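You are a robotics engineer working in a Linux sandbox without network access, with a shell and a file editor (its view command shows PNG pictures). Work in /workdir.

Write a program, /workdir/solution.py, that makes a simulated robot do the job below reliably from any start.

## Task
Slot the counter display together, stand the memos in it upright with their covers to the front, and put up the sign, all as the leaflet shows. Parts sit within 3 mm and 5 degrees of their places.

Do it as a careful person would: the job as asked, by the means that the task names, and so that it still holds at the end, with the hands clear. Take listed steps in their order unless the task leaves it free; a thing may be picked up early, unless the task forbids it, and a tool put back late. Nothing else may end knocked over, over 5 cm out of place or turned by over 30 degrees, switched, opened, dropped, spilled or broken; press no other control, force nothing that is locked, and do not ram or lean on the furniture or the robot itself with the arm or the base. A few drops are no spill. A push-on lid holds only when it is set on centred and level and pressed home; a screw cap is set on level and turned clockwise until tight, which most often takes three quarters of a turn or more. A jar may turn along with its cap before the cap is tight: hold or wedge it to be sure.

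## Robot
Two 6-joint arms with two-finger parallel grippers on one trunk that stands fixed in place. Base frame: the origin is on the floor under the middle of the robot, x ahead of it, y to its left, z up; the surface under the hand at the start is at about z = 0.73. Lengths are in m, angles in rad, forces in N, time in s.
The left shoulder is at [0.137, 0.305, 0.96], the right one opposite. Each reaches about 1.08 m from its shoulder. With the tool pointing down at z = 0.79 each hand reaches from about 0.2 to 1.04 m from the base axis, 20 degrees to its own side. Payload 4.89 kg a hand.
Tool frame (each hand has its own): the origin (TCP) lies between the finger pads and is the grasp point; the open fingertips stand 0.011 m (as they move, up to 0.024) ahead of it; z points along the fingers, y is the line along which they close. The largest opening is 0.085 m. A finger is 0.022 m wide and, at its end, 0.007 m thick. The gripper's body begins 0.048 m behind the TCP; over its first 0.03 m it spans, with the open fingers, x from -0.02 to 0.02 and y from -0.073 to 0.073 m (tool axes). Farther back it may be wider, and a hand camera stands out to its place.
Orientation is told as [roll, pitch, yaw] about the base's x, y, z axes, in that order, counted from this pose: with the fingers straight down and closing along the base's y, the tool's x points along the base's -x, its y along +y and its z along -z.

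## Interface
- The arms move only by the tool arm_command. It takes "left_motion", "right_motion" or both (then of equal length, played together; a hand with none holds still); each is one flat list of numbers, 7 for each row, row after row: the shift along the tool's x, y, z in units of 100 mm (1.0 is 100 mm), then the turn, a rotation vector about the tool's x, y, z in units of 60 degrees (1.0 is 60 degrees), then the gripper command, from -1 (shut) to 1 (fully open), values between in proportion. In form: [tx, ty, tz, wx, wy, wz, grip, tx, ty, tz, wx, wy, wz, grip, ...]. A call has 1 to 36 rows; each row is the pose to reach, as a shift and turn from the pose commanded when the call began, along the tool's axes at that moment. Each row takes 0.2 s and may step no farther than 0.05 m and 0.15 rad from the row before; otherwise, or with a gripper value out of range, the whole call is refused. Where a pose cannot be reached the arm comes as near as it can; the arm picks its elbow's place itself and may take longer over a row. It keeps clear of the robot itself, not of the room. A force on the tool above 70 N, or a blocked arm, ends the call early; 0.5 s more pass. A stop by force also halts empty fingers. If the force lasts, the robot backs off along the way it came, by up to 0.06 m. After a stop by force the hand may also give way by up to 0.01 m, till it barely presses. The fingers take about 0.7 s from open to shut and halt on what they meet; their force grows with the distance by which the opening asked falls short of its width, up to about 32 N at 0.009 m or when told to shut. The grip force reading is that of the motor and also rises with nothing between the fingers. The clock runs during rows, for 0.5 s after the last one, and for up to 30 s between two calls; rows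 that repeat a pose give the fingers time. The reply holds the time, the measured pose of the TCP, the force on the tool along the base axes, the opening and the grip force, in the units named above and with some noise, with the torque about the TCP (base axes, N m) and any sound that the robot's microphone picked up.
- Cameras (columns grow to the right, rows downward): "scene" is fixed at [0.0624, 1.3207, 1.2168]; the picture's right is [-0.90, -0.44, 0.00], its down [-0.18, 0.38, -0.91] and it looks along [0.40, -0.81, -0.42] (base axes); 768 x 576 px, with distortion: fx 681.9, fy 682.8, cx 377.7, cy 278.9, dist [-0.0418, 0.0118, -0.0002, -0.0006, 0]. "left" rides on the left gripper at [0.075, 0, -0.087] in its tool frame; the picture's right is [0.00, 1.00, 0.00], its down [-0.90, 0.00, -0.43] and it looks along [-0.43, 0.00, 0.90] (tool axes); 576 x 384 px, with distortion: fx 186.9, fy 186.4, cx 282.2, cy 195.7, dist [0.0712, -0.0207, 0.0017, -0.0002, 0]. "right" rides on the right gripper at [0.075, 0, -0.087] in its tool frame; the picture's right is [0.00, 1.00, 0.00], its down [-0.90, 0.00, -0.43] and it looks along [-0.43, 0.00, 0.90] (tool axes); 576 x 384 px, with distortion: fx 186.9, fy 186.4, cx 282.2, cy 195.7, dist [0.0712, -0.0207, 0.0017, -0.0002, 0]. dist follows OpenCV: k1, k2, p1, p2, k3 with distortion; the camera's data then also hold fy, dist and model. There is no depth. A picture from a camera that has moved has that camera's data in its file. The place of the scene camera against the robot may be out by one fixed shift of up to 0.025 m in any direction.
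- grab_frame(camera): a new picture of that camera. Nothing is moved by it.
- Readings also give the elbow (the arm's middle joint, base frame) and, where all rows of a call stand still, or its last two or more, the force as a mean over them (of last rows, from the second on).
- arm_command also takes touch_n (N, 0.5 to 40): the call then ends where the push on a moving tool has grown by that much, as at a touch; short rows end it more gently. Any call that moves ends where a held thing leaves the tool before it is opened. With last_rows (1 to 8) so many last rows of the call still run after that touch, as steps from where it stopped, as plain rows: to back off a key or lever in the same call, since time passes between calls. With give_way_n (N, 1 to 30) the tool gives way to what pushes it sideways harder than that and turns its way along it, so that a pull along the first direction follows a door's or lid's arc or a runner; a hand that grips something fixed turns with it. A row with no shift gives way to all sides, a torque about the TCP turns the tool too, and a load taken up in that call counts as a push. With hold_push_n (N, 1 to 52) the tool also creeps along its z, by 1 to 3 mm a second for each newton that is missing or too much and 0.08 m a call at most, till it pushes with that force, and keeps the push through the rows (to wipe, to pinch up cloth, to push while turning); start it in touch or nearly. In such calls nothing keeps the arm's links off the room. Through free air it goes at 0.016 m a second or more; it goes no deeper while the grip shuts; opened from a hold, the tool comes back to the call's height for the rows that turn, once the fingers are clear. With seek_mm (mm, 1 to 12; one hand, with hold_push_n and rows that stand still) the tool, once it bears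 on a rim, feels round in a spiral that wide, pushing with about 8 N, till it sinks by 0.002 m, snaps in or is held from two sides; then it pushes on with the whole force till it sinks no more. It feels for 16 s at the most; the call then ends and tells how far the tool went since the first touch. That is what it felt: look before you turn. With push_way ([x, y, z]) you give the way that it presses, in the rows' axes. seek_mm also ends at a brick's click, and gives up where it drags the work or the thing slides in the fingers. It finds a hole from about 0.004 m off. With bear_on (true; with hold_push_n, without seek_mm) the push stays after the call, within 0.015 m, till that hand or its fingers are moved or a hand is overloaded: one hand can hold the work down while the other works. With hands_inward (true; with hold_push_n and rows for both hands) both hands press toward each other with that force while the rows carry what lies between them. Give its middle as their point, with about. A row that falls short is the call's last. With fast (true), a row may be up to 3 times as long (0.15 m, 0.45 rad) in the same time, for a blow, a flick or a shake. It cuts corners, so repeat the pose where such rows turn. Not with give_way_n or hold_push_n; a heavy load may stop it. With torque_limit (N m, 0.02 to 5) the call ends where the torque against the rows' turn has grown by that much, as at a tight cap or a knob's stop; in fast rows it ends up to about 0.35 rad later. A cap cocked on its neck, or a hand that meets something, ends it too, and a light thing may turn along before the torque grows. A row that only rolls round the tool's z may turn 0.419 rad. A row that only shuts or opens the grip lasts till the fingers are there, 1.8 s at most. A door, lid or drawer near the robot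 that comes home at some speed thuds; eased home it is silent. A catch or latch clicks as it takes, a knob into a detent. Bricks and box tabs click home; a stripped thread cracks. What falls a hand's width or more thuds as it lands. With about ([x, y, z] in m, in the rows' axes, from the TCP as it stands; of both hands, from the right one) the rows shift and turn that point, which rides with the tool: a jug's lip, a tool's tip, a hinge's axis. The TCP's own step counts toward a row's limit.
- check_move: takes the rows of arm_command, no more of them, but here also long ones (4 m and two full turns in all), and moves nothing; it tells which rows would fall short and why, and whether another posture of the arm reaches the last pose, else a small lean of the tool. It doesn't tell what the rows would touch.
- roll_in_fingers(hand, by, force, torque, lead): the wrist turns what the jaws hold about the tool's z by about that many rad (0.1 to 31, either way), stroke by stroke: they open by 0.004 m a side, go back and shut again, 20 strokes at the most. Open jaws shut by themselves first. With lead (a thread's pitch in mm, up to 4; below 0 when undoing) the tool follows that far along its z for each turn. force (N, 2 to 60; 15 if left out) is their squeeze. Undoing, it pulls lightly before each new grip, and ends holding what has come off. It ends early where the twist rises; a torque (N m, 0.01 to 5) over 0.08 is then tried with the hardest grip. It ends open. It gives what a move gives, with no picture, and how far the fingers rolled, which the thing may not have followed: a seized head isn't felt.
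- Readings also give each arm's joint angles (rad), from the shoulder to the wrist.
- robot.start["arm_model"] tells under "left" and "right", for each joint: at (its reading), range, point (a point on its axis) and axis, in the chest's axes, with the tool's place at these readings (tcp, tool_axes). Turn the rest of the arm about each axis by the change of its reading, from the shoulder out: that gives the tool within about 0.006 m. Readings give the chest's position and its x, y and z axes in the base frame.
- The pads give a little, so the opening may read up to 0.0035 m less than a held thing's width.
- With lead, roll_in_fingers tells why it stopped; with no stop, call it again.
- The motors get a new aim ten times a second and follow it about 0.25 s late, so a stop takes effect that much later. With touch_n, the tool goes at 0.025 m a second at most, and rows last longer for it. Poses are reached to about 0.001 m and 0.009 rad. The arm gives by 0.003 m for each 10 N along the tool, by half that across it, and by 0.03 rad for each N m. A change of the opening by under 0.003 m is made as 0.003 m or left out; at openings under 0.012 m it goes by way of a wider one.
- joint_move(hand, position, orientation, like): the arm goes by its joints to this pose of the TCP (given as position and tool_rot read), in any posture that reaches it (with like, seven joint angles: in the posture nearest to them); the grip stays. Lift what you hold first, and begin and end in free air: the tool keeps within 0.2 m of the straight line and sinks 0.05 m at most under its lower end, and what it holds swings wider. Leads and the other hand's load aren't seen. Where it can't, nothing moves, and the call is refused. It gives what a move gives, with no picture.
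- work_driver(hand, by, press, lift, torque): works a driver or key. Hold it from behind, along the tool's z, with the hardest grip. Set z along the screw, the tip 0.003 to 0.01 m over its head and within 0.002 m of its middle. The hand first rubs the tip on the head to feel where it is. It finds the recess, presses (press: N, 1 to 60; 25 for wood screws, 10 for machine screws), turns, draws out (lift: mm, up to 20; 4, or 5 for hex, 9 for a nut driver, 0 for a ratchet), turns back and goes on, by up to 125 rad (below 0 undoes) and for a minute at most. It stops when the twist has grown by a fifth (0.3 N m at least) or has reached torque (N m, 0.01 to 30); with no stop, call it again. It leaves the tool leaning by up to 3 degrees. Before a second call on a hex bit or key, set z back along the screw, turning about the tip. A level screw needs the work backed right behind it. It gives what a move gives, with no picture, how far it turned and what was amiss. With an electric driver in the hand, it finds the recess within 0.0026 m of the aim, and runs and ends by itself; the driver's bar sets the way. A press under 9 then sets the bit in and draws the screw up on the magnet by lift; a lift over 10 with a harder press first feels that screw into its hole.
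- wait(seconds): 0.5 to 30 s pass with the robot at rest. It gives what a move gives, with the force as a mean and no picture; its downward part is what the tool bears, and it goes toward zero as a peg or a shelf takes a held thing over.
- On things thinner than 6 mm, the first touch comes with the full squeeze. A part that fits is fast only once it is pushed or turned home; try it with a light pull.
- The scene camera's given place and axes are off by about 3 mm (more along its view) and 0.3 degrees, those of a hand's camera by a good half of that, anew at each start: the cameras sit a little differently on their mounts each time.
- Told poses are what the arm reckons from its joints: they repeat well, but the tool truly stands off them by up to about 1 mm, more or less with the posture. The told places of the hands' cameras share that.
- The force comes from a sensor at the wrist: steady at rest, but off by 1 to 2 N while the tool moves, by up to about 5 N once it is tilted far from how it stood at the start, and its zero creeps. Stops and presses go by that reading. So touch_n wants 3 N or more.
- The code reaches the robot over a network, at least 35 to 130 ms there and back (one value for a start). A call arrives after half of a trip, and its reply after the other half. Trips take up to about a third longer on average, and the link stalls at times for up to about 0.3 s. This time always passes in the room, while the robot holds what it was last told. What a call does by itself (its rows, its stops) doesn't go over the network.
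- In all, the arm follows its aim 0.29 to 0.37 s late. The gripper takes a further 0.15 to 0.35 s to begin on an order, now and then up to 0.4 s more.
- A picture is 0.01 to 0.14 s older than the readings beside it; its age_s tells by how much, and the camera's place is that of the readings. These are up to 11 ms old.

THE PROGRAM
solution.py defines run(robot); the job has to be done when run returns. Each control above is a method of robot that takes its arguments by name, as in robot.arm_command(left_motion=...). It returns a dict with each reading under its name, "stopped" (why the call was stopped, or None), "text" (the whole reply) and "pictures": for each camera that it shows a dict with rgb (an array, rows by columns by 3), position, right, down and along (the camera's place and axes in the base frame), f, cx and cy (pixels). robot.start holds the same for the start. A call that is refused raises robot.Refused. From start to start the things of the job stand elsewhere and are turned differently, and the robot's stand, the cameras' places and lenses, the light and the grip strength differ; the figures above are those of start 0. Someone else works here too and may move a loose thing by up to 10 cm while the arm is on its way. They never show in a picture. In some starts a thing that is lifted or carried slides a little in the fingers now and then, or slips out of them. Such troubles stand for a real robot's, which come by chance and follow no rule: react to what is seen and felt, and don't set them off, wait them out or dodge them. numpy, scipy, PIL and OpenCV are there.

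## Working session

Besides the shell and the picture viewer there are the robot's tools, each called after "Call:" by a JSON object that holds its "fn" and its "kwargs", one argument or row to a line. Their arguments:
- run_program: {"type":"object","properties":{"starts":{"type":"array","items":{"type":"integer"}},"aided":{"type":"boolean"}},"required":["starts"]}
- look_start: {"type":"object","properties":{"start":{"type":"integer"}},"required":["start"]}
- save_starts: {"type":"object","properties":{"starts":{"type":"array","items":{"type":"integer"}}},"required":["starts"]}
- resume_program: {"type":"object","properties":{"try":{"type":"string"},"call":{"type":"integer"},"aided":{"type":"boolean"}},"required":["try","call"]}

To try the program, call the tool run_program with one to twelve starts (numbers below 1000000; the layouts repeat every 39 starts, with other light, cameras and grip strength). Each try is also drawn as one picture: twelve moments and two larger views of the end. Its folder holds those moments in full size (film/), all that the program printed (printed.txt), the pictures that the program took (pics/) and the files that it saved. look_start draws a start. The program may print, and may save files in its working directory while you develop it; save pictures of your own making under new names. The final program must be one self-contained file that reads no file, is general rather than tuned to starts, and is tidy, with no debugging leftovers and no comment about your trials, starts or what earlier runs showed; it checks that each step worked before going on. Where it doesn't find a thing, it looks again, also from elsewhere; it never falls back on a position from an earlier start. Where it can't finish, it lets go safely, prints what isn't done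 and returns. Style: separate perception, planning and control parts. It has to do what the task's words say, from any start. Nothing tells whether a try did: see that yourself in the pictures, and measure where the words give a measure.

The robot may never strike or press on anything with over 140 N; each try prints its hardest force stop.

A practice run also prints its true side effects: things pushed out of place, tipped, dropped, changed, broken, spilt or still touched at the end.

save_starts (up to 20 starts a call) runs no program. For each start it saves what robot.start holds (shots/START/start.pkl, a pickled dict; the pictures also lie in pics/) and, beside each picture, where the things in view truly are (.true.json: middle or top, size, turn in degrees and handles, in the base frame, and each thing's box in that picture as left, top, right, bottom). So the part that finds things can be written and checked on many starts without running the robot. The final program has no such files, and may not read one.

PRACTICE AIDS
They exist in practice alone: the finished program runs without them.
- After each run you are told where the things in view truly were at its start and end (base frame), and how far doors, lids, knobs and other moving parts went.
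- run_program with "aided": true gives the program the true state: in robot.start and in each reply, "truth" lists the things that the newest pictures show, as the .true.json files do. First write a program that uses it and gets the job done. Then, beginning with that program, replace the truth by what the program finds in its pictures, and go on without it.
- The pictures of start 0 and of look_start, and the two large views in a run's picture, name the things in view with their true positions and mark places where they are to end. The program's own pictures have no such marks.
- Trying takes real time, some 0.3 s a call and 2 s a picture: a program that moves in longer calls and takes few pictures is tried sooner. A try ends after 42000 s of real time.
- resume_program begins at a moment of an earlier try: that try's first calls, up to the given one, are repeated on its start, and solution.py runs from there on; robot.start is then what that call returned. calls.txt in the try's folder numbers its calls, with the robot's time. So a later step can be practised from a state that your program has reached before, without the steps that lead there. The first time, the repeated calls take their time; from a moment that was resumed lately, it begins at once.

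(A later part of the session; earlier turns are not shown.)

```bash
cd /workdir && sed -n 1,300p src/f_planning.py
```

```text
# ======================================================================================
# Planning
# ======================================================================================

# How a kind of part is handled, in millimetres: the spots (x, top, thickness) where it may be held,
# how far the fingers reach down over it, their opening on the way in and on the way out, how far over
# its seat it may be let go, and the turns about the vertical with which it looks the same.
Handling = namedtuple("Handling", "spots overlaps approach release early turns")
RAIL_SPOTS = [(x, 40, 4) for x in (0, 11, -11, 22, -22, 66, -66, 77, -77, 88, -88, 99, -99, 110, -110)]
HANDLING = {
    BASE: Handling([(x, 72, 37) for x in (0, 15, -15)], (22,), 60, 60, 0, (0,)),
    UPRIGHT: Handling([(x, 106, 4) for x in (10, 19, 27)], (28, 20), 20, 16, 0, (0,)),
    NAME_RAIL: Handling(RAIL_SPOTS, (16, 12), 20, 14, 12, (0,)),
    RAIL: Handling(RAIL_SPOTS, (16, 12), 20, 14, 12, (0, np.pi)),
    MEMO: Handling([(x, 127, 8) for x in (0, 14, -12, 28, -22)], (25,), 24, 20, 0, (0,)),
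    SIGN: Handling([(0, 122, 8), (22, 120, 2), (40, 120, 2)], (20, 14), 24, 20, 10, (0,)),
}

# For a part that lies about, in millimetres: its size, the spots along its length where it may be held across,
# and the axes along which the fingers may then close and point.
Girth = namedtuple("Girth", "size spots axes")
ROUND_Z = (X, Y), (X, -Y), (Y, X), (Y, -X), (Y, Z)
RAIL_GIRTH = Girth((288, 4, 40), [(x, 0, 20) for x in (0, 22, -22, 66, -66, 88, -88, 110, -110, 128, -128)],
                   ((Z, Y), (Z, -Y), (Y, Z)))
GIRTHS = {
    UPRIGHT: Girth((73, 4, 106), [(0, 0, z) for z in (28, 20, 12, 36)], ROUND_Z),
    NAME_RAIL: RAIL_GIRTH,
    RAIL: RAIL_GIRTH,
    MEMO: Girth((81, 8, 127), [(0, 0, z) for z in (55, 40, 70, 25, 85, 100, 12, 115)], ROUND_Z),
    SIGN: Girth((8, 8, 122), [(0, 0, z) for z in (60, 45, 30, 15, 72)], ROUND_Z),
}

# How a kind of part goes into its seat. Heights are in millimetres over the seat.
#   slack: how exactly it is aimed, along and through its face    push: the force that ends its way down
#   halts: the heights at which it is looked at again             steer: the errors that are put right from there on
#   lifts: how often it is eased up a little when it sticks       engaged: the height under which it may be let go
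#   snug: whether it tends to stay high                           play, search: its play in the seat, and how far
#                                                                               round there it is looked for
Fit = namedtuple("Fit", "slack push halts steer lifts engaged snug play search")
UNSTEERED, LENGTHWISE, ALONG_FACE, IN_PLANE = np.array([[0, 0, 0, 0, 0, 0], [1, 0, 0, 0, 0, 0],
                                                        [1, 0, 0, 0, 1, 0], [1, 0, 1, 0, 1, 0]])
RAIL_FIT = Fit((0.5, 0.6), 9, (28, 14), LENGTHWISE, 0, 37, True,
               spread(0.3, 0.3, 0.5, 0.4, 0.15, 0.05), spread(0, 0, 20, 0, 4, 0))
FITS = {
    UPRIGHT: Fit((0.7, 0.4), 13, (45, 22, 11), ALONG_FACE, 3, 4.5, True,
                 spread(0.4, 0.3, 0.5, 0.5, 0.3, 0.3), spread(6, 0, 12, 0, 7, 0)),
    NAME_RAIL: RAIL_FIT,
    RAIL: RAIL_FIT,
    MEMO: Fit((0.6, 0.9), 4, (28,), ALONG_FACE, 0, 2.5, False,
              spread(1, 2, 0.5, 2, 0.3, 1), spread(0, 4, 12, 5, 5, 0)),
    SIGN: Fit((0.5, 0.5), 7, (14,), UNSTEERED, 0, 14, False,
              spread(0.4, 0.4, 0.7, 1, 1, 3), spread(0, 0, 14, 3, 3, 0)),
}

Setting = namedtuple("Setting", "seat early")


class Pick(namedtuple("Pick", "hand part grasp")):
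    """A hand, a part, and the tool's pose in the part's frame."""

    @property
    def by_edges(self):
        return abs(self.grasp[1, 1]) < 0.7

    @property
    def from_top(self):
        return self.grasp[2, 2] < -0.4 and not self.by_edges

    @property
    def width(self):
        """The part's width between the fingers."""
        return GIRTHS[self.part.shape].size[abs(self.grasp[:3, 1]).argmax()] * MM

    @property
    def opening(self):
        """The opening of the fingers on their way in."""
        return min(self.width + 0.012, WIDEST) if self.by_edges else HANDLING[self.part.shape].approach * MM

    def fingers(self):
        """The room that the gripper needs. Its tips move ahead as they shut."""
        shut = [gripper_boxes(self.width).grown(-0.0013)] if self.by_edges else []
        return Boxes.join([gripper_boxes(self.opening), *shut])


def pointing(place, yaw=0.0, tilt=0.0):
    """A tool pose with the fingers down, then tilted forward, then turned about the vertical."""
    return standing(*place, yaw) @ pose(turn=(0, -tilt, 0)) @ pose(turn=FINGERS_DOWN)


def is_loose(part):
    return part.parent is None and part.shape is not BASE


def squared(part):
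    """A part's pose as the fingers will have it: they square it up to its seat, except within its own plane."""
    lean = twist(inv(part.seat) @ part.local)
    return part.parent.pose @ part.seat @ untwist(lean * IN_PLANE) if part.parent else part.pose


def raised(T, *heights):
    """A pose, or each of several, at these heights over where it is."""
    return np.array([shifted(T, height * UP) for height in heights])


def backed(T, *distances):
    """A tool pose, or each of several, drawn back along its fingers by these distances."""
    return np.array([T @ pose((0, 0, -distance)) for distance in distances])


@lru_cache(maxsize=None)
def grasps(shape, shallow=False):
    """Ways to hold a part by its faces from above: their costs, and the tool's poses in the part's frame."""
    how, costs, poses = HANDLING[shape], [], []
    overlaps = (how.overlaps[0], 15, 10) if shallow else how.overlaps
    for (x, z, thickness), overlap, tilt, flip in itertools.product(how.spots, overlaps, range(-52, 53, 4), (0, np.pi)):
        costs.append(abs(tilt) / 10 + abs(x - how.spots[0][0]) / 30 + (overlaps[0] - overlap) / 4)
        top = pointing((x * MM, TOP_STEP_Y * MM * (shape is BASE), z * MM), flip, tilt * DEG)
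        poses.append(top @ pose((0, 0, (overlap - finger_tip(thickness * MM)) * MM)))
    return np.array(costs), np.array(poses)


@lru_cache(maxsize=None)
def loose_grasps(shape):
    """Ways to hold a part that lies about: from its top as usual, or from another side."""
    (size, spots, axes), (costs, poses), faces = GIRTHS[shape], map(list, grasps(shape, shallow=True)), []
    for spot, (y, z), sign in itertools.product(np.array(spots), axes, (-1, 1)):
        width, depth = abs(y) @ size, abs(z) @ size
        face = pose((spot - ((spot - size[2] / 2 * Z) @ z + depth / 2) * z) * MM, np.c_[sign * np.cross(y, z), sign * y, z])
        if not any(np.allclose(face, other) for other in faces):
            faces.append(face)
            for overlap, tilt in itertools.product((20, 12, 7, 5.5, 4.3, 3.5, 2.8, 2.1), np.arange(-45, 46, 15) * DEG):
                if 0.4 * min(depth, 25) < overlap < depth + 10:
                    ahead = (overlap - 11 * abs(np.sin(tilt))) / np.cos(tilt) - finger_tip(width * MM)
                    costs.append(3 * abs(tilt) + norm(spot - spots[0]) / 30 + 8 / overlap)
                    poses.append(face @ pose(turn=tilt * Y) @ pose(ahead * MM * Z))
    return np.array(costs), np.array(poses)


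class Step:
    """One step of the leaflet: a kind of part and its seat in the base's frame.

    Entry is the height over its seat at which the part first meets the display as it then stands.
    """

    def __init__(self, name, shape, colour, seat, entry, display):
        self.name, self.shape, self.colour = name, shape, colour
        self.seat, self.entry, self.display = seat, entry, display
        self.part, self.home, self.picks = None, seat, []
        self.stuck = self.done = False

    def way_in(self, height):
        """The part's pose at a height over its seat, in the seat's frame.

        An upright leans forward and slides down the back of its slot, so as to clear the low ledge in front.
        """
        if self.shape is not UPRIGHT:
            return pose(height * UP)
        heel = 36.5 * MM * X
        back = np.interp(height / MM, (0, 5, 40, 58), (0, 1, 1, -1)) * MM
        lean = np.interp(height / MM, (0.5, 6), (0, -1.5)) * DEG
        return pose(heel + back * X + height * UP, lean * Y) @ pose(-heel)

    def release_heights(self, tools, obstacles, margin):
        """How far over these tool poses the part must be let go for the fingers to have room; else infinite."""
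        how = HANDLING[self.shape]
        fingers = gripper_boxes(how.release * MM)
        clear, early = np.ones(len(tools), bool), np.full(len(tools), np.inf)
        for height in np.r_[np.linspace(self.entry + 0.012, 0.02, 4), np.arange(16, -1, -2) * MM]:
            clear[clear] = fingers.gaps_at(shifted(tools[clear], height * UP), obstacles, 2 * margin) > margin
            early[clear] = height
        return np.where(early <= how.early * MM, early, np.inf)

    @cached_property
    def grasps(self):
        """Those grasps, with their costs, that leave the hand room at the seat."""
        costs, holds = grasps(self.shape)
        costs = costs + self.release_heights(self.seat @ holds, self.display, 0.0012) / 0.006
        return costs[costs < np.inf], holds[costs < np.inf]


def leaflet_steps():
    """The leaflet's steps in their order."""
    rows = [(f"upright {k + 1}", UPRIGHT, None, (x, 0, 4), 90, 68) for k, x in enumerate(SLOTS_X)]
    rows += [(f"rail {k}" if k else "name rail", RAIL if k else NAME_RAIL, None, (0, y, z), 0, 36)
             for k, (y, z) in enumerate(RAILS_YZ)]
    rows += [(f"{colour} memo of row {k + 1}", MEMO, colour, (x, y, z), 0, min(70, 112 - z))
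             for k, (y, z) in enumerate(POCKETS_YZ) for x, colour in zip(POCKETS_X, COLUMNS)]
    rows += [("sign", SIGN, None, SIGN_XYZ, 0, 26)]
    steps, display = [], BASE.boxes
    for name, shape, colour, place, yaw, entry in rows:
        steps.append(Step(name, shape, colour, standing(*np.array(place) * MM, yaw * DEG), entry * MM, display))
        display = Boxes.join([display, shape.boxes.at(steps[-1].seat)])
    return steps


class Paths:
    """Reach, clearance and routes for the arms."""

    RESTS = {"left": (0.34, 0.58, 1.16), "right": (0.36, -0.56, 1.16)}
    ROOM = Boxes.drawn((0, 1600, -1200, 1400, 600, 1000 * TABLE_Z), (-300, 170, -500, 500, 0, 900))
    MAST = np.array([-0.05, 0.0])

    def __init__(self, scene, hands):
        self.scene, self.hands = scene, hands

    def other(self, hand):
        return self.hands[hand is self.hands[0]]

    def rest(self, hand):
        return pointing(self.RESTS[hand.side])

    def obstacles(self, hand, without=(), beside=None):
        """What a hand must avoid while the other one is at a given pose, or else at rest."""
        other = self.other(hand)
        beside = self.rest(other) if beside is None else beside
        return Boxes.join([self.scene.obstacles(without), other.boxes(0.008, 0.008, beside)])

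    def strain(self, hand, poses):
        """How awkward a way through poses (the first axis) is for an arm; infinite if it is out of reach."""
        q, limits = hand.arm.joints(poses), hand.arm.limits
        spare, elbow = np.minimum(q - limits[:, 0], limits[:, 1] - q).min((0, -1)), q[..., 2].min(0)
        lean, room = abs(hand.arm.lean(q)).max(0), hand.arm.room(q, self.MAST).min(0)
        possible = (spare > 0.06) & (elbow > 0.14) & (lean < 1.2) & (room > 0.112) & (np.ptp(q[..., 5], axis=0) < 1)
        cost = 6 * ramp(elbow, 0.7, -0.3) + 8 * ramp(elbow, 0.28, 0.14) + 3 * ramp(spare, 0.3, 0.06) + ramp(lean, 0.8, 1.2)
        return np.where(possible, cost, np.inf)

    def is_clear(self, hand, poses, tool, obstacles, margin):
        """Whether, at these poses, tool and arm keep off the obstacles and the robot, and off each other."""
        q = hand.arm.joints(poses)
        links, into_tool = hand.arm.links(q), inv(poses).reshape(-1, 1, 4, 4)
        own_arm = Boxes(into_tool @ links.frames.reshape(-1, 6, 4, 4)[:, :4], links.halves.reshape(-1, 6, 3)[:, :4])
        return (tool.at(poses).gap(Boxes.join([obstacles, self.ROOM]), 2 * margin) > margin
                and links.gap(obstacles, 0.02) > 0.008 and hand.arm.room(q, self.MAST).min() > 0.106
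                and own_arm.gap(tool, 0.02) > min(0.003 + 2 * margin, 0.012))

    def highest(self, hand, T, height):
        """The pose raised by as much of the height as the arm can reach."""
        while height > 0 and self.strain(hand, raised(T, height)) > 8:
            height -= 0.004
        return shifted(T, max(height, 0) * UP)

    def ladder(self, hand, T, tool, obstacles):
        """Postures that rise from a pose through free room, drawing in where the arm is too short or roofed over."""
        rungs = [T]
        while rungs[-1][2, 3] < 1.25 and len(rungs) < 60:
            inward = unit((hand.arm.foot - rungs[-1][:3, 3]) * (1, 1, 0))
            steps = (shifted(rungs[-1], 0.012 * UP + pull * MM * inward) for pull in sorted(range(-12, 40, 3), key=abs))
            rung = next((T for T in steps if self.strain(hand, T[None]) < 11), None)
            if rung is None or not self.is_clear(hand, rung, tool, obstacles, 0.0003):
                rung = shifted(rungs[-1], 0.012 * inward)
                if self.strain(hand, rung[None]) > 11 or not self.is_clear(hand, rung, tool, obstacles, 0.015):
                    break
            rungs.append(rung)
        return list(hand.arm.joints(np.array(rungs)))

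    def route(self, hand, goal):
        """Joint postures that lead a hand, with its load, to a pose through free room; or None."""
        tool, obstacles = hand.tool(), self.obstacles(hand, [hand.load], self.other(hand).pose)
        up, down = self.ladder(hand, hand.aim, tool, obstacles), self.ladder(hand, goal, tool, obstacles)
        overhead = Boxes.join([obstacles, self.ROOM.at(pose((0, 0, self.scene.skyline() - TABLE_Z - 0.015)))])
        middle = hand.arm.tool((up[0] + down[0]) / 2)[:3, 3] - hand.arm.foot
        inside = hand.arm.foot + 0.5 * unit(middle * (1, 1, 0)) + (1.2 - hand.arm.foot[2]) * UP
        detour = hand.arm.joints(pointing(inside))

        def is_free(postures, boxes, margin):
            ways = [np.linspace(a, b, int(abs(b - a) @ (1.0, 0.9, 0.5, 0.3, 0.3, 0.15) / 0.015) + 2)
                    for a, b in zip(postures, postures[1:])]
            poses = hand.arm.tool(np.concatenate(ways))
            return (tool.at(poses).gap(Boxes.join([boxes, self.ROOM]), 2 * margin) > margin
                    and self.is_clear(hand, poses, tool, obstacles, 0.001))

        for boxes, margin in ((overhead, 0.03), (obstacles, 0.03), (obstacles, 0.012), (obstacles, 0.004)):
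            free = [[k for k, q in enumerate(rungs) if is_free([q, q], boxes, margin)] for rungs in (up, down)]
            pairs = sorted(itertools.product(*(sorted(set(ks[::4] + ks[-1:])) for ks in free)), key=sum)
            for by_detour, (i, j) in itertools.product((False, True), pairs):
                between = [np.r_[detour[:5], q[5]] for q in (up[i], down[j])] if by_detour else []
                if is_free([up[i], *between, down[j]], boxes, margin):
                    return up[1:i + 1] + between + down[j::-1]
        return None

    def viewpoints(self, hand, points, distances, worth, obstacles):
        """Costs and tool poses, best first, from which a hand's camera frames the points.

        Worth tells, from 0 to 1, how good a place for the camera is.
        """
        middle = (points.min(0) + points.max(0)) / 2
        cameras = np.concatenate([pose(middle) @ OUTLOOKS @ pose((0, 0, -distance)) for distance in distances])
        tools, eyes = cameras @ pose(-CAMERA_PLACE), cameras[:, 0, :3, 3]
        x, y, z = np.moveaxis((points - eyes[:, None])[:, None] @ cameras[..., :3, :3], -1, 0)
        framed = ((abs(y) < 1.1 * z) & (-0.55 * z < x) & (x < 0.33 * z)).mean(-1)
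        costs = self.strain(hand, tools[None]) + 10 * (1 - framed) + 0.2 * abs(hand.arm.joints(tools) - hand.joints)[..., 5]
        known = self.scene.footprint([*self.RESTS.values(), *(each.arm.foot for each in self.hands)])
        for k, wrist in enumerate((cameras[:, 0] @ (0, 0, -0.15, 1))[:, :2].tolist()):
            usable = (costs[k] < 14).any() and cv2.pointPolygonTest(known, wrist, True) > -0.06
            costs[k] += -4 * np.log(worth(eyes[k]) + 0.01) if usable else np.inf
        costs, tools = np.nan_to_num(costs, nan=np.inf).ravel(), tools.reshape(-1, 4, 4)
        for k in np.argsort(costs)[:min(400, (costs < 22).sum())]:
            if self.is_clear(hand, tools[k], hand.tool(), obstacles, 0.03):
                yield costs[k], tools[k]
```

```bash
cd /workdir && sed -n 300,544p src/f_planning.py
```

```text
    def overview(self, points, toward, distance):
        """A hand and a tool pose whose camera sees the points from about the given direction; or None."""
        middle, options = (points.min(0) + points.max(0)) / 2, []
        for hand in [hand for hand in self.hands if hand.load] or self.hands:
            found = self.viewpoints(hand, points, (distance,), lambda eye: (0.5 + unit(eye - middle) @ unit(toward) / 2) ** 6,
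                                    self.obstacles(hand, [hand.load]))
            options += [(cost + (hand.duty is RESTING), hand, T) for cost, T in itertools.islice(found, 1)]
        return min(options, key=lambda option: option[0])[1:] if options else None

    def watch_route(self, worker, part, poses, tools):
        """A route for the other hand to a good view of a part's face, while part and worker go through poses."""
        helper, things = self.other(worker), self.scene.obstacles([part])
        outline = part.shape.edges[::len(part.shape.edges) // 30, 0]
        stages = [(carry(T, outline), Boxes.join([things, worker.boxes(0.001, 0.005, tool)])) for T, tool in zip(poses, tools)]

        def worth(eye):
            sight = eye - stages[-1][0].mean(0)
            seen = np.mean([~hiding.hide(eye, points + 0.003 * unit(sight)) for points, hiding in stages])
            return seen * abs(unit(sight) @ poses[0][:3, 1]) * 0.2 / norm(sight)

        found = self.viewpoints(helper, np.concatenate([points for points, _ in stages]), (0.2, 0.26, 0.34), worth,
                                Boxes.join([self.scene.obstacles(), worker.boxes(0.025, 0.03, tools)]))
        routes = (self.route(helper, T) for _, T in itertools.islice(found, 6))
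        return next((route for route in routes if route), None)


class Planner(Paths):
    """Chooses where the base stands, and which hand holds which part in what way."""

    HANDOVER = 9.0
    HOPELESS = 40.0
    LIFT = 0.036

    def seat_strain(self, hand, step, base_poses, holds):
        return self.strain(hand, raised(base_poses @ step.seat @ holds, 0, step.entry + 0.008))

    def can_take(self, pick):
        """Whether the hand has room to come over a part, from above or along its fingers if that lies loose."""
        goal = squared(pick.part) @ pick.grasp
        way_in = [*raised(goal, 0, 0.5 * self.LIFT, self.LIFT), *(backed(goal, 0.02, 0.05) if is_loose(pick.part) else ())]
        return self.is_clear(pick.hand, np.array(way_in), pick.fingers(), self.obstacles(pick.hand, [pick.part]), 0.0015)

    def setting(self, pick, step, margin=0.0003, seats=()):
        """How a part that is held like this goes to the step's seat, or to one of those given; None if it cannot."""
        if not pick.from_top:
            return None
        base, options = self.scene.stands[BASE].pose, []
        for seat in seats or [step.seat @ standing(0, 0, 0, turn) for turn in HANDLING[step.shape].turns]:
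            home, obstacles = base @ seat @ pick.grasp, self.obstacles(pick.hand, [pick.part])
            early = step.release_heights(home[None], obstacles, margin)[0]
            way = raised(home, min(early, step.entry), step.entry + 0.008)
            cost = self.strain(pick.hand, way) + early / 0.006
            if cost < np.inf and self.is_clear(pick.hand, way, gripper_boxes(0.008), obstacles, margin):
                options.append((cost, Setting(seat, early)))
        return min(options, key=lambda option: option[0])[1] if options else None

    def fetch(self, step, parts):
        """The best way to take one of these parts so that it gets to the step's seat; or None.

        A part that lies loose comes first. Grasps like those already tried for this step count as worse.
        """
        base, options = self.scene.stands[BASE].pose, []
        for part, hand in itertools.product(parts, self.hands):
            loose = is_loose(part)
            habit = 1.5 * (hand.duty is not WORKING) - (self.HOPELESS if loose else abs(part.seat[1, 3]) / 0.05)
            costs, holds = grasps(step.shape, shallow=True) if loose else step.grasps
            costs = costs + self.seat_strain(hand, step, base, holds)
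            ways = [(costs, standing(0, 0, 0, turn) @ holds, 0) for turn in HANDLING[step.shape].turns]
            costs, holds = (loose_grasps if loose else grasps)(step.shape)
            ways += [(costs + handovers * self.HANDOVER, holds, handovers) for handovers in range(1, 2 + loose)]
            for costs, holds, handovers in ways:
                costs = costs + habit + self.strain(hand, raised(squared(part) @ holds, 0, self.LIFT))
                costs += 1.5 * sum(norm(holds - pick.grasp, axis=(1, 2)) < 0.3 for pick in step.picks if pick.hand is hand)
                options += [(costs[k], Pick(hand, part, holds[k]), handovers) for k in np.nonzero(costs < np.inf)[0]]
        meetings = Counter()
        for _, pick, handovers in sorted(options, key=lambda option: option[0]):
            kind = pick.hand, is_loose(pick.part), handovers
            if meetings[kind] < 12 and self.can_take(pick):
                meetings[kind] += handovers > 0
                if self.meeting(pick, step, handovers > 1) if handovers else self.setting(pick, step, 0.0012):
                    return pick
        return None

    def pressing(self, part, x, depth):
        """A hand and a tool pose with the shut fingertips across a part's top, near a spot along it, to go so deep."""
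        tips, options = gripper_boxes(0), []
        ways = list(itertools.product(HANDLING[part.shape].spots, range(-48, 49, 8), (-30, 0, 30, 150, 180, 210)))
        tools = np.array([part.pose @ pointing((spot * MM, 0, top * MM), yaw * DEG, tilt * DEG)
                          @ pose((-11 * MM * np.sign(tilt), 0, -finger_tip(0) * MM)) for (spot, top, _), tilt, yaw in ways])
        costs = np.array([abs(spot - x / MM) / 20 + abs(tilt) / 12 + 2 * (yaw % 180 == 0) for (spot, _, _), tilt, yaw in ways])
        for hand in self.hands:
            effort = costs + self.strain(hand, raised(tools, -depth, 0.02)) + 3 * (hand.duty is not WORKING)
            effort += 0.3 * abs(hand.arm.joints(tools) - hand.joints)[:, 5]
            options += [(effort[k], hand, tools[k]) for k in np.nonzero(effort < np.inf)[0]]
        for _, hand, tool in sorted(options, key=lambda option: option[0]):
            beside = self.other(hand).pose if hand.duty is WORKING else None
            if self.is_clear(hand, raised(tool, -depth, 0, 0.02), tips, self.obstacles(hand, [part], beside), 0.0015):
                return hand, tool
        return None

    def dragging(self, part):
        """For a part that lies hemmed in: a hand, a tool pose with its shut tips on the part, and a shift that frees it."""
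        shape, things, table = part.shape, self.scene.obstacles([part]), self.scene.footprint()
        solid, middle = Boxes.join([things, self.ROOM]), carry(part.pose, shape.middle)
        holds = [hold for hold in loose_grasps(shape)[1] if (part.pose @ hold)[2, 2] < -0.9 and abs(hold[1, 1]) < 0.7]
        if not holds:
            return None
        fingers, probe = Pick(None, part, holds[0]).fingers(), Boxes([pose(middle)], [1e-4 * np.ones(3)])
        slope = part.pose[:3, 1] / part.pose[2, 1]
        for distance, angle in itertools.product((0.02, 0.035, 0.05, 0.07, 0.1), np.arange(0, 360, 30) * DEG):
            shift = distance * standing(0, 0, 0, angle + heading(part.pose))[:3, 0]
            way = np.array([pose(share * shift) for share in (0, 0.25, 0.5, 0.75, 1)])
            if (part.boxes.gaps_at(way, things).min() < min(part.boxes.gap(things), 0) - 0.001
                    or probe.at(way[-1]).gap(solid) > probe.gap(solid) + 0.002
                    or cv2.pointPolygonTest(table, (middle + shift)[:2].tolist(), True) < 0
                    or fingers.gaps_at(way[-1] @ part.pose @ np.array(holds), things.grown(0.0015), 0.01).max() < 0.002):
                continue
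            for aside, yaw, hand in itertools.product((0, -0.02, 0.02, -0.04, 0.04), range(0, 360, 30), self.hands):
                spot = aside * part.pose[:3, np.argmax(GIRTHS[shape].size)] + unit(slope) * GIRTHS[shape].size[1] * MM / 2
                tool = pointing(middle + spot + finger_tip(0) * MM * UP, heading(part.pose) + yaw * DEG)
                tools = np.concatenate([way @ tool, raised(way[[0, -1]] @ tool, self.LIFT)[0]])
                if self.strain(hand, tools) < 8 and self.is_clear(hand, tools, gripper_boxes(0), self.obstacles(hand, [part]), 0.002):
                    return hand, tool, shift
        return None

    def meeting(self, pick, step, relay=True):
        """Where a hand holds out its part, and how the other one takes it for the step's seat; or None.

        With relay, a part that is not held from its top may be taken so that the first hand can then take it back.
        """
        (costs, holds), shape = step.grasps, step.shape
        costs = costs + self.seat_strain(self.other(pick.hand), step, self.scene.stands[BASE].pose, holds)
        turns = [standing(0, 0, 0, turn) for turn in HANDLING[shape].turns]
        for_seat = np.tile(costs, len(turns)), np.concatenate([turn @ holds for turn in turns])
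        found = self.exchange(pick, *for_seat, lambda taking: self.setting(taking, step, 0.0012))
        if found or pick.from_top or not relay:
            return found
        costs, holds = loose_grasps(shape)
        costs = np.where(abs(holds[:, 1, 1]) > 0.7, costs + holds[:, 2, 3] / 0.02, np.inf)
        return self.exchange(pick, costs, holds, lambda taking: self.meeting(taking, step, False))

    def exchange(self, pick, costs, holds, will_do):
        """Where a hand holds out its part, and the cheapest of the other hand's grasps that will do; or None."""
        giver, taker, shape = pick.hand, self.other(pick.hand), pick.part.shape
        fingers = gripper_boxes(HANDLING[shape].approach * MM)
        gaps = fingers.gaps_at(backed(holds, 0, 0.025, 0.05), pick.fingers().at(backed(pick.grasp, 0, 0.025, 0.05)))
        costs = np.where(gaps.reshape(3, -1).min(0) > 0.024, costs, np.inf)
        places = itertools.product((0.55, 0.65, 0.75), np.arange(-0.2, 0.31, 0.1), (1.0, 1.06))
        middle = pose(-shape.boxes.corners().mean(0))
        poses = np.array([pose(place, turn) @ middle for place in places for turn in HELD_OUT])
        effort = self.strain(giver, backed(poses @ pick.grasp, 0, 0.05)) + 2 * (1 - poses[:, 2, 2])
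        things = self.scene.obstacles([pick.part])
        for k in np.argsort(costs)[:min(8, (costs < np.inf).sum())]:
            taking = Pick(taker, pick.part, holds[k])
            if not will_do(taking):
                continue
            total = effort + self.strain(taker, backed(poses @ holds[k], 0, 0.05))
            total += norm(poses[:, :2, 3] - self.scene.stands[BASE].pose[:2, 3], axis=1) / 0.2
            for T in poses[np.argsort(total)[:min(60, (total < np.inf).sum())]]:
                giving = backed(T @ pick.grasp, 0, 0.05)
                beside = Boxes.join([things, giver.arm.links(giver.arm.joints(giving)).grown(0.03)])
                if (self.is_clear(giver, giving, Boxes.join([pick.fingers(), shape.boxes.at(inv(pick.grasp))]), things, 0.04)
                        and self.is_clear(taker, backed(T @ holds[k], 0, 0.05), fingers, beside, 0.01)):
                    return giving[0], taking
        return None

    def bare_spot(self, hand):
        """A tool pose that holds the hand's load a little over a bare spot of the table; or None."""
        tool, table, obstacles = hand.tool(), self.scene.footprint(), self.obstacles(hand, [hand.load])
        spots = [(x, y) for x in np.arange(0.2, 1, 0.03) for y in np.arange(-0.6, 0.9, 0.03)
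                 if cv2.pointPolygonTest(table, (x, y), True) > 0.03]
        for spot, yaw in itertools.product(sorted(spots, key=lambda at: norm(at - hand.pose[:2, 3])), range(0, 360, 45)):
            T = resting(tool, pointing((*spot, 0), yaw * DEG), TABLE_Z + 0.012)
            if self.strain(hand, raised(T, 0, 0.05)) < 8 and self.is_clear(hand, T, tool, obstacles, 0.01):
                return T
        return None

    def effort(self, steps, base_poses):
        """How hard the steps would be with the base at each of these poses."""
        parts, squares = self.scene.unused(), 0
        for step in steps:
            part = next((p for p in parts if (p.shape, p.colour) == (step.shape, step.colour)), None)
            parts = [p for p in parts if p is not part]
            least = np.full(len(base_poses), self.HOPELESS if part else 0.0)
            for hand in self.hands if part else ():
                costs, holds = step.grasps
                takes = [self.strain(hand, raised(part.pose @ standing(0, 0, 0, turn) @ holds, 0, self.LIFT))
                         for turn in HANDLING[step.shape].turns]
                costs = costs + np.minimum(np.min(takes, 0), self.HANDOVER)
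                some = np.argsort(costs)[np.unique(np.geomspace(1, len(costs), 150).astype(int)) - 1]
                seating = self.seat_strain(hand, step, base_poses[:, None], holds[some])
                least = np.minimum(least, (costs[some] + seating).min(1))
            squares = squares + least ** 2
        return np.sqrt(squares)

    def base_move(self, steps):
        """A grasp of the base and a pose near by where the steps are easier to reach; None if it stands well."""
        base, random = self.scene.stands[BASE], np.random.default_rng(0)
        group = self.scene.group(base)
        bulk = Boxes.join(b.boxes for b in group).at(inv(base.pose))
        others, table = self.scene.obstacles(group), self.scene.footprint()
        room = bulk.at(base.pose).gap(others) - 0.001

        def along(moves, share):
            return np.array([base.pose @ standing(x, y, 0, yaw) for x, y, yaw in share * moves]).reshape(-1, 4, 4)

        def rated(moves):
            for share, margin in ((1, 0.016), (0.5, 0.008), (0.25, 0.008), (0.75, 0.008)):
                moves = moves[bulk.gaps_at(along(moves, share), others, 0.02) > min(margin, room)]
            corners = [BASE.boxes.at(T).corners()[:8, :2].tolist() for T in along(moves, 1)]
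            moves = moves[[all(cv2.pointPolygonTest(table, p, True) > -0.002 for p in ps) for ps in corners]][:150]
            size = np.maximum(norm(moves[:, :2], axis=1) / 0.045, abs(moves[:, 2]) / (25 * DEG))
            return list(zip(self.effort(steps, along(moves, 1)) + 2.5 + size + 4 * (size > 1), map(tuple, moves)))

        as_it_is = self.effort(steps, base.pose[None])[0]
        if as_it_is < 9:
            return None
        scale, best = np.array([0.06, 0.06, 25 * DEG]), [(as_it_is, (0, 0, 0))]
        for shrink in (1, 0.5, 0.25, 0.12):
            seeds = np.array([move for _, move in best[:6]])
            best = sorted(best + rated(random.choice(seeds, 1500) + shrink * scale * random.normal(size=(1500, 3))))
        costs, holds = grasps(BASE)
        note('base move', as_it_is, best[0][0], np.array(best[0][1]) / [MM, MM, DEG])
        for effort, move in best[:40]:
            if effort >= as_it_is:
                break
            way = np.concatenate([along(np.array([move]), share) for share in (0, 0.33, 0.67, 1)])
            tools = np.concatenate([way, raised(way[[0, -1]], self.LIFT)[0]])[:, None] @ holds
            options = [(cost, hand, k) for hand in self.hands
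                       for k, cost in enumerate(costs + self.strain(hand, tools)) if cost < 12]
            for _, hand, k in sorted(options, key=lambda option: option[0]):
                pick = Pick(hand, base, holds[k])
                if self.can_take(pick) and self.is_clear(hand, tools[:, k], pick.fingers(), self.obstacles(hand, group), 0.004):
                    return pick, way[-1]
        return None


HELD_OUT = [Rotation.from_euler("xyz", angles, degrees=True).as_matrix()
            for angles in itertools.product((0, -45, 45), (0, -25, 25, -50, 50), range(0, 360, 20))]


OUTLOOKS = np.array([[pointing((0, 0, 0), yaw * DEG, tilt * DEG) @ pose(turn=roll * DEG * Z) for roll in range(0, 360, 30)]
                     for tilt, every in ((0, 360), (15, 30), (30, 20), (45, 15), (60, 15), (72, 15))
                     for yaw in range(0, 360, every)])
```

```bash
cd /workdir && cat src/g_control.py && cat src/e_scene.py
```

```text
# ======================================================================================
# Control
# ======================================================================================

ROW_SHIFT, ROW_TURN, MOST_ROWS = 0.04, 0.13, 36
THINNEST = 0.0008
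RESTING, WORKING, WATCHING = "resting", "working", "watching"


class Trouble(Exception):
    """A move or a check did not go as planned."""


class Hand:
    """One arm: where it is told to be, where it reads itself to be, and what it holds."""

    def __init__(self, side, start):
        self.side = side
        self.arm = Arm(start["arm_model"][side], np.array(start["chest position"]))
        self.mount = Mount(spread(1.8, 1.8, 2.5, 0.18, 0.18, 0.18))
        self.frame = Body(None, np.eye(4))
        self.load, self.duty = None, RESTING
        self.read(start)
        self.aim, self.asked = self.pose, self.opening

    @property
    def pose(self):
        return self.frame.local

    @property
    def joints(self):
        return self.arm.joints(self.pose)

    def read(self, reply):
        turn = Rotation.from_euler("xyz", reply[self.side + "_tool_rot"]).as_matrix() @ FINGERS_DOWN
        self.frame.local = pose(reply[self.side + "_position"], turn)
        self.opening = float(np.clip(reply[self.side + "_grip_width"], 0, WIDEST))
        self.force = np.array(reply[self.side + "_force"])

    def tool(self, loaded=True):
        """The gripper, with what it holds, in the tool frame."""
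        load = [self.load.shape.boxes.at(self.load.local)] if loaded and self.load else []
        return Boxes.join([gripper_boxes(max(self.opening, self.asked)), *load])

    def pick(self):
        """How the hand holds its load."""
        return Pick(self, self.load, inv(self.load.local))

    def boxes(self, round_gripper, round_arm, at=None):
        """The gripper and the arm with these margins, where they are or at one or several tool poses."""
        at = self.pose if at is None else at
        return Boxes.join([gripper_boxes(self.opening).grown(round_gripper).at(at),
                           self.arm.links(self.arm.joints(at)).grown(round_arm)])


class Rig:
    """The robot's controls: rows of poses, the grip and the cameras."""

    def __init__(self, robot):
        self.robot = robot
        self.hands = [Hand(side, robot.start) for side in ("left", "right")]
        self.scene_mount = Mount(spread(15, 15, 15, 0.4, 0.4, 0.4))
        self.calibrated = False
        self.dither = np.random.default_rng(0)

    def other(self, hand):
        return self.hands[hand is self.hands[0]]

    def view(self, hand, picture, firm=False):
        """A picture from a hand's camera, or with no hand from the scene camera."""
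        mount = hand.mount if hand else self.scene_mount
        if self.calibrated:
            play = spread(0.5, 0.3, 0.3, 0.04, 0.04, 0.04) if firm else spread(1.3, 1.3, 1.3, *[0.1 if hand else 0.03] * 3)
            mount = Mount(play, mount.local, firm)
        boxes = [gripper_boxes(h.opening, with_camera=False).at(h.pose).grown(0.0007) if h is hand
                 else h.boxes(0.0015, 0.006) for h in self.hands]
        return View(picture, mount, Boxes.join(boxes))

    def look(self, hand=None, firm=False):
        camera = hand.side if hand else "scene"
        return self.view(hand, self.robot.grab_frame(camera=camera)["pictures"][camera], firm)

    def follow(self, hand, poses, opening=None, **options):
        """Lead the tool through the poses, one row each. Returns why it was stopped, if it was."""
        hand.asked = hand.asked if opening is None else opening
        grip = float(np.clip(2 * hand.asked / WIDEST - 1, -1, 1))
        for first in range(0, len(poses), MOST_ROWS):
            batch = poses[first:first + MOST_ROWS]
            steps = [twist(inv(hand.aim) @ T) for T in batch]
            rows = [float(v) for s in steps for v in (*s[:3] / 0.1, *s[3:] / (60 * DEG), grip)]
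            try:
                reply = self.robot.arm_command(**{hand.side + "_motion": rows}, **options)
            except self.robot.Refused as refusal:
                raise Trouble(f"a move was refused ({refusal})") from None
            for each in self.hands:
                each.read(reply)
            miss = twist(inv(hand.pose) @ batch[-1])
            astray = reply["stopped"] or norm(miss[:3]) > 0.004 or norm(miss[3:]) > 0.03
            hand.aim = hand.pose if astray else batch[-1]
            for each in self.hands:
                if each.load and each.opening < THINNEST:
                    raise Trouble(f"the {each.load.shape.name} has left the fingers")
            if reply["stopped"]:
                note('stopped', reply["stopped"], hand.force)
                return reply["stopped"]
            if astray and any("out of reach" in name for name in reply):
                raise Trouble("the arm has fallen short of its aim")
        return None

    def go(self, hand, goal, step=ROW_SHIFT, **options):
        """Move the tool straight to a pose."""
        return self.follow(hand, line(hand.aim, goal, step, ROW_TURN), **options)

    def swing(self, hand, postures, **options):
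        """Move the arm through joint postures."""
        poses = []
        for a, b in zip([hand.arm.joints(hand.aim)] + postures, postures):
            fine = hand.arm.tool(np.linspace(a, b, 41))
            steps = np.array([twist(D) for D in inv(fine[:-1]) @ fine[1:]])
            rows = 40 * max(norm(steps[:, :3], axis=1).max() / ROW_SHIFT, norm(steps[:, 3:], axis=1).max() / ROW_TURN)
            poses += list(hand.arm.tool(np.linspace(a, b, int(rows) + 2)[1:]))
        return self.follow(hand, poses, **options)

    def grip(self, hand, opening):
        """Open or shut the fingers where the hand is."""
        self.follow(hand, [hand.aim] * 4, opening)

    def settle(self, hand, goal, misfit, tries=8):
        """Bring the tool so near a pose that the misfit of its reading is under 1.

        The arm comes to rest on a coarse grid of poses, so the aim is varied a little from try to try.
        """
        self.go(hand, goal, 0.02)
        bias, most = np.zeros(6), spread(2, 2, 2, 0.7, 0.7, 0.7)
        for k in range(tries):
            if misfit(hand.pose) < 1 + 0.15 * k:
                break
            bias = np.clip(bias + 0.5 * twist(inv(hand.pose) @ goal), -most, most)
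            self.go(hand, goal @ untwist(bias + self.dither.uniform(-1, 1, 6) * spread(0.7, 0.3, 0, 0.15, 0.1, 0.1)))
        note('settle', k, misfit(hand.pose))

    def lower(self, hand, depth, touch):
        """Let the tool slowly straight down until it meets something. Returns whether it did."""
        return bool(self.go(hand, shifted(hand.aim, -depth * UP), 0.0015, touch_n=touch))

    def rub(self, hand, across, force):
        """Push straight down while the tool goes a little to and fro, then lift it. Returns how low it got."""
        poses = [shifted(hand.aim, k * MM * across) for k in (0, 0, 0, 1, 2, 3, 3, 1, -1, -2, -3, -3, -1, 0, 0, 0)]
        self.follow(hand, poses, hold_push_n=force, push_way=(-UP @ hand.aim[:3, :3]).tolist())
        lowest = hand.aim = hand.pose
        self.go(hand, shifted(lowest, 0.02 * UP), 0.01)
        hand.aim = hand.pose
        return lowest[2, 3]


class Scene:
    """What is known of the things on the table, and the ways to bring that up to date from pictures."""

    ON_TABLE = spread(3, 3, 0, 0, 0, 1)
    AREA = (0.05, -0.7), (1.35, 1.2)
    STANDS = (RAIL_RACK, LONG_RACK, SHORT_RACK, UPRIGHT_RACK, BASE, LEAFLET)

    def __init__(self):
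        self.bodies = []
        self.stands = {}
        self.fitter = Fitter(self.bodies)
        self.least_share = {shape: 0.18 if shape is LEAFLET else 0.3 for shape in self.STANDS}
        self.good_share = dict.fromkeys(self.STANDS, 0.42)

    def group(self, root):
        """A stand, followed by what it carries."""
        return [root] + [b for b in self.bodies if root in b.lineage()[1:]]

    def borne_out(self, views, root):
        """How well the views show a stand with what it carries, leaving out the white rails, which glare hides."""
        return self.fitter.match(views, [b for b in self.group(root) if b.shape is not RAIL])

    def obstacles(self, without=()):
        return Boxes.join(b.boxes for b in self.bodies if b not in without)

    def unused(self):
        """The parts that are not yet in the display."""
        return [b for b in self.bodies if b not in self.stands.values() and b.parent is not self.stands[BASE]]

    def skyline(self):
        """The height of the tallest thing of the kit that stands on the table."""
        stands = [root for root in self.stands.values() if root.shape is not LEAFLET]
        return max([b.boxes.corners()[:, 2].max() for root in stands for b in self.group(root)], default=TABLE_Z)

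    def footprint(self, further=()):
        """The outline round all stands, inside which there is sure to be table, and round further points."""
        corners = np.concatenate([np.reshape(further, (-1, 3))] + [root.boxes.corners() for root in self.stands.values()])
        return cv2.convexHull(corners[:, :2].astype(np.float32))

    def forget(self):
        self.bodies.clear()
        self.stands.clear()

    def discover(self, views, enough):
        """Look for the stands that are still missing: the racks, the base and the leaflet."""
        survey = Survey(views, *self.AREA)
        for shape in self.STANDS:
            if shape not in self.stands:
                root = Body(shape, np.eye(4))
                members = [root] + [Body(part, seat, root, RACK_PLAY[part]) for part, seat in RACK_SEATS.get(shape, [])]
                if self.place(members, survey, np.arange(0, 360, 4) * DEG, enough):
                    self.stands[shape] = root
                    self.bodies += members
        return len(self.stands) == len(self.STANDS)

    def find_again(self, views, root):
        """Look for a stand round the place where it was last seen."""
        middle, yaws = root.pose[:2, 3], heading(root.pose) + np.arange(-60, 61, 3) * DEG
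        return self.place(self.group(root), Survey(views, middle - 0.34, middle + 0.34), yaws, 0.6)

    def place(self, members, survey, yaws, enough):
        """Put a stand, with what it carries, where the survey's pictures show it best, if that scores enough."""
        root, others = members[0], self.obstacles(members)
        layout = [(b.shape, inv(root.pose) @ b.pose) for b in members]
        scored = []
        before = root.local
        for colours, root.local in survey.places(layout, 14, yaws):
            if len(scored) < 6 and root.boxes.gap(others) > -0.012:
                views = nearest_views(survey.views, root, 4)
                self.fitter.search(views, members, root, spread(12, 12, 0, 0, 0, 4), tries=1500)
                self.fitter.refine(views, members, {root: self.ON_TABLE}, widths=(1.5, 1.0))
                scored.append((self.fitter.match(views, members).share + 0.5 * colours, colours, root.local))
        note('place', root.shape.name, *['%.2f/%.2f(%d,%d,%d)' % (s - c / 2, c, *(twist(T)[[0, 1, 5]] / [MM, MM, DEG])) for s, c, T in scored])
        score, _, best = max(scored, key=lambda entry: entry[0], default=(0, 0, before))
        root.local = best if score > enough else before
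        return score > enough

    def fit(self, views, bodies, widths=(1.5, 1.0, 0.7, 0.7)):
        """Refine the bodies, and the cameras' mounts with them, each within its play."""
        movers = list(bodies) + [view.mount for view in views]
        plays = {m: self.ON_TABLE if m.play is None else m.play for m in movers}
        return self.fitter.refine(views, bodies, plays, {m: m.seat for m in movers if m.play is not None}, widths)

    def fit_all(self, views):
        """Refine everything at once, with the cameras' mounts taken anew."""
        for view in views:
            view.mount.local = view.mount.seat
        self.fit(views, self.bodies, (2.5, 2.0, 1.5))
        self.fit(views, self.bodies)

    def track(self, views, root, span=spread(10, 6, 0, 0, 0, 1.5)):
        """Bring a stand and what it carries up to date. False if the views do not show it where it was."""
        group = self.group(root)
        before = {mover: mover.local for mover in group + [view.mount for view in views]}
        leading = [view for view in views if view.mount.firm] or views
        self.fitter.search(leading, group, root, span, tries=2500)
        for view in views:
            if view not in leading:
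                self.fitter.search([view], group, view.mount, spread(3, 3, 3), tries=500)
        self.fit(views, group, (2.0, 1.5, 1.0, 0.7))
        match = self.borne_out(views, root)
        note('track', root.shape.name, *match, mm(inv(before[root]) @ root.local)[[0, 1, 5]], *[x for v in views[:3] for x in ('|', *self.fitter.match([v], group), mm(inv(v.mount.seat) @ v.mount.local)[:3].round(1))])
        if match.share < self.good_share[root.shape]:
            note('lost', root.shape.name, *match)
            for mover, local in before.items():
                mover.local = local
        return match.share >= self.good_share[root.shape]

    def locate(self, views, part, span, pivot=np.eye(4), others=(), floor=-np.inf):
        """Find a part within a span of where it is thought to be, or of one of the other poses given.

        It is moved far only if that fits better, and never under the floor, a height in its carrier's frame.
        Returns the share of its edges that are borne out.
        """
        start, found = part.local, []
        for (k, part.local), searched in itertools.product(enumerate((start, *others)), (False, True)):
            if searched:
                self.fitter.search(views, [part], part, span, pivot)
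            self.fitter.refine(views, [part], {part: part.play})
            sunk = ramp(floor - part.shape.boxes.at(part.local).corners()[:, 2].min(), 0.0015, 0.004)
            found.append((self.fitter.match(views, [part]).share - 0.04 * (searched + (k > 0)) - sunk, part.local))
        share, part.local = max(found, key=lambda entry: entry[0])
        note('locate', part.shape.name, *[s for s, T in found], mm(inv(start) @ part.local), *['%.2f/%d' % self.fitter.match([v], [part]) for v in views])
        return share

    def fallen_poses(self, views, part, dropped, floors):
        """Where a dropped part may be: tipped over on the spot, or wherever the views suggest and it has room."""
        shape, others, spot = part.shape, self.obstacles([part]), dropped[:2, 3]
        upright, likely = standing(*spot, 0, heading(dropped)), []
        for T in Survey(views, spot - 0.22, spot + 0.22, others.grown(0.002)).sprawls(part, floors)[:6000]:
            boxes = shape.boxes.at(T)
            corners = boxes.corners()
            if len(likely) < 25 and all(norm(corners - other, axis=1).max() > 0.015 for _, other in likely):
                if -0.007 < boxes.gap(others) < (np.inf if corners[:, 2].min() < TABLE_Z + 0.003 else 0.006):
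                    likely.append((T, corners))
        return [resting(shape.boxes, upright @ pose(aside * MM * Y, tilt * DEG * X), TABLE_Z + floors[-1])
                for aside in (-16, 0, 16) for tilt in range(-96, 97, 12)] + [T for T, _ in likely]

    def find_fallen(self, views, part, dropped, floors):
        """Find a part that lies or leans loose near where it was dropped. Returns the share of its edges borne out."""
        shape, others = part.shape, self.obstacles([part])
        pivot = pose(shape.middle)

        def fitted(start, spans):
            part.local = start
            for span in spans:
                self.fitter.search(nearest_views(views, part, 4), [part], part, span, pivot, 800)
            self.fitter.refine(views, [part], {part: spread(3, 3, 3, 3, 3, 3)})
            share, count = self.fitter.match(views, [part])
            sunk = max(-part.boxes.gap(others), TABLE_Z - part.boxes.corners()[:, 2].min())
            return share * ramp(count, 0, 60 * len(views)) - 0.3 * ramp(sunk, 0.005, 0.014), part.local

        def turned(T):
            share, T = fitted(T, spans[1:])
            return share + 0.05 * T[:3, 0] @ dropped[:3, 0] + 0.05 * T[2, 2] + self.printed(views, part), share, T

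        part.parent, spans = None, (spread(0, 10, 0, 7, 0, 7), spread(9, 0, 6, 0, 5, 0), spread(0, 6, 0, 3, 0, 3))
        found = sorted((fitted(T, spans) for T in self.fallen_poses(views, part, dropped, floors)), key=lambda e: -e[0])
        flips = [turned(T @ pivot @ pose(turn=np.pi * axis) @ inv(pivot)) for _, T in found[:3] for axis in (0 * X, X, Y, Z)]
        note('fallen', part.shape.name, *[s for s, _ in found[:5]], '|', *['%.2f/%.2f' % f[:2] for f in flips])
        _, share, part.local = max(flips, key=lambda entry: entry[0])
        return share

    def out_of_place(self, views):
        """The stands, with their shares of edges borne out, that the views should show well but do not."""
        matches = {root: self.borne_out(views, root) for root in self.stands.values()}
        note('stands', *['%.2f/%d' % m for m in matches.values()])
        return [(root, share) for root, (share, count) in matches.items()
                if count > 100 and share < self.least_share[root.shape]]

    def align_camera(self, views):
        """Find how the scene camera truly stands, from those of its views that the arms hide least."""
        views = sorted(views, key=lambda view: self.fitter.match([view], self.bodies).count)[-2:]
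        mount = views[0].mount
        self.fitter.search(views, self.bodies, mount, spread(30, 30, 30))
        self.fitter.refine(views, self.bodies, {mount: mount.play}, widths=(2, 1.5, 1, 0.7, 0.7))
        note('scene camera', mm(mount.local), *self.fitter.match(views, self.bodies))

    def face_hues(self, views, body, xs, side, zs):
        """For each view that faces it, a patch of one face of a part (x by z), not a number where hidden."""
        depth = side * (body.shape.boxes.halves[0, 1] / MM + 0.2)
        points = carry(body.pose, np.array(list(itertools.product(xs, [depth], zs))) * MM)
        for view in views:
            if side * body.pose[:3, 1] @ unit(view.pose[:3, 3] - points.mean(0)) > 0.15:
                hues = view.sample(view.hues, view.project(points))
                hues[~view.sees(points, self.obstacles([body]).grown(0.002))] = np.nan
                yield hues.reshape(len(xs), len(zs), 3)

    def lettering(self, views, body, side):
        """How much lighter the line of a part's title is, on one of its faces, than the ground over and under it."""
        (xs, zs, aside), total, count = TITLES[body.shape], 0.0, 1
        for patch in self.face_hues(views, body, xs, side, zs):
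            lines = patch[np.isfinite(patch).all((1, 2)), :, 0]
            light = lines.sum(0)
            total += (light[aside:-aside] - np.maximum(light[:-2 * aside], light[2 * aside:])).max().clip(0)
            count += len(lines)
        return total / count

    def printed(self, views, body):
        """How well the views show a part's print where it belongs: above zero for, below zero against."""
        total = 0.0
        for side, x0, x1, z0, z1, paleness in PRINTS.get(body.shape, ()):
            patches = self.face_hues(views, body, range(x0, x1), side, [*range(z0, z1), z0 - 5, z1 + 4])
            lines = [norm(line[:, 1:], axis=1) for patch in patches for line in patch if np.isfinite(line).all()]
            pale = np.clip([1 - chroma[:-2].mean() / (chroma[-2:].mean() + 0.01) for chroma in lines], 0, 1)
            total += (paleness * (2 * pale - paleness)).sum() / max(len(lines), x1 - x0)
        return total

    def backwards(self, views, body):
        """How much more a part's back looks like its front than its front does."""
        return self.lettering(views, body, 1) - self.lettering(views, body, -1)

    def read_memos(self, views):
        """Turn each memo so that its cover is the face with the title, and give it its colour.

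        Where the two faces look much alike, its neighbours in the rack decide.
        """
        for rack in (self.stands[LONG_RACK], self.stands[SHORT_RACK]):
            memos = self.group(rack)[1:]
            doubts = [self.backwards(views, memo) for memo in memos]
            note('memo', np.array(doubts))
            for memo, doubt in zip(memos, doubts + np.mean(doubts)):
                memo.seat = memo.local = memo.seat @ standing(0, 0, 0, np.pi * (doubt > 0))
            self.track(nearest_views(views, rack, 4), rack, spread(7, 2, 0, 0, 0, 1))
        memos, angles = [b for b in self.bodies if b.shape is MEMO], []
        for memo in memos:
            patches = [p.reshape(-1, 3) for side in (-1, 1)
                       for p in self.face_hues(views, memo, range(-24, 25, 6), side, range(84, 123, 4))]
            _, red, yellow = np.nanmedian(np.concatenate(patches + [np.zeros((1, 3))]), 0)
            angles.append(wrap(np.arctan2(yellow, red) - 70 * DEG))
        note('colours', np.sort(angles) / DEG + 70)
        for rank, k in enumerate(np.argsort(angles)):
            memos[k].colour = ("purple", "orange", "teal")[rank * 3 // len(memos)]

    def read_name_rail(self, views):
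        """Turn the name rail so that its front is the face with the lettering."""
        rail = next(b for b in self.bodies if b.shape is NAME_RAIL)
        note('lettering', self.lettering(views, rail, -1), self.lettering(views, rail, 1))
        rail.seat = rail.local = rail.seat @ standing(0, 0, 0, np.pi * (self.backwards(views, rail) > 0.1))


def align_hand_camera(view, tool):
    """Find how a hand's camera truly sits, from the open gripper in its picture and the tool's pose."""
    fitter, gripper, mount = Fitter([]), [Body(gripper_outline(), tool)], view.mount
    fitter.search([view], gripper, mount, spread(6, 6, 7), tries=40000)
    fitter.refine([view], gripper, {mount: mount.play}, {mount: mount.seat})
    note('fingers', mm(mount.local), *fitter.match([view], gripper))
    if fitter.match([view], gripper).share > 0.45:
        mount.seat, mount.play = mount.local, spread(0.2, 0.4, 0.3, 0.1, 0.08, 0.08)
    mount.local = mount.seat


def nearest_views(views, body, count):
    """The views that show a body largest."""
    points = body.boxes.corners()

    def size(view):
        return view.sees(points, Boxes()).mean() * view.focal[0] / norm(view.pose[:3, 3] - points.mean(0))

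    return sorted(views, key=size, reverse=True)[:count]
```

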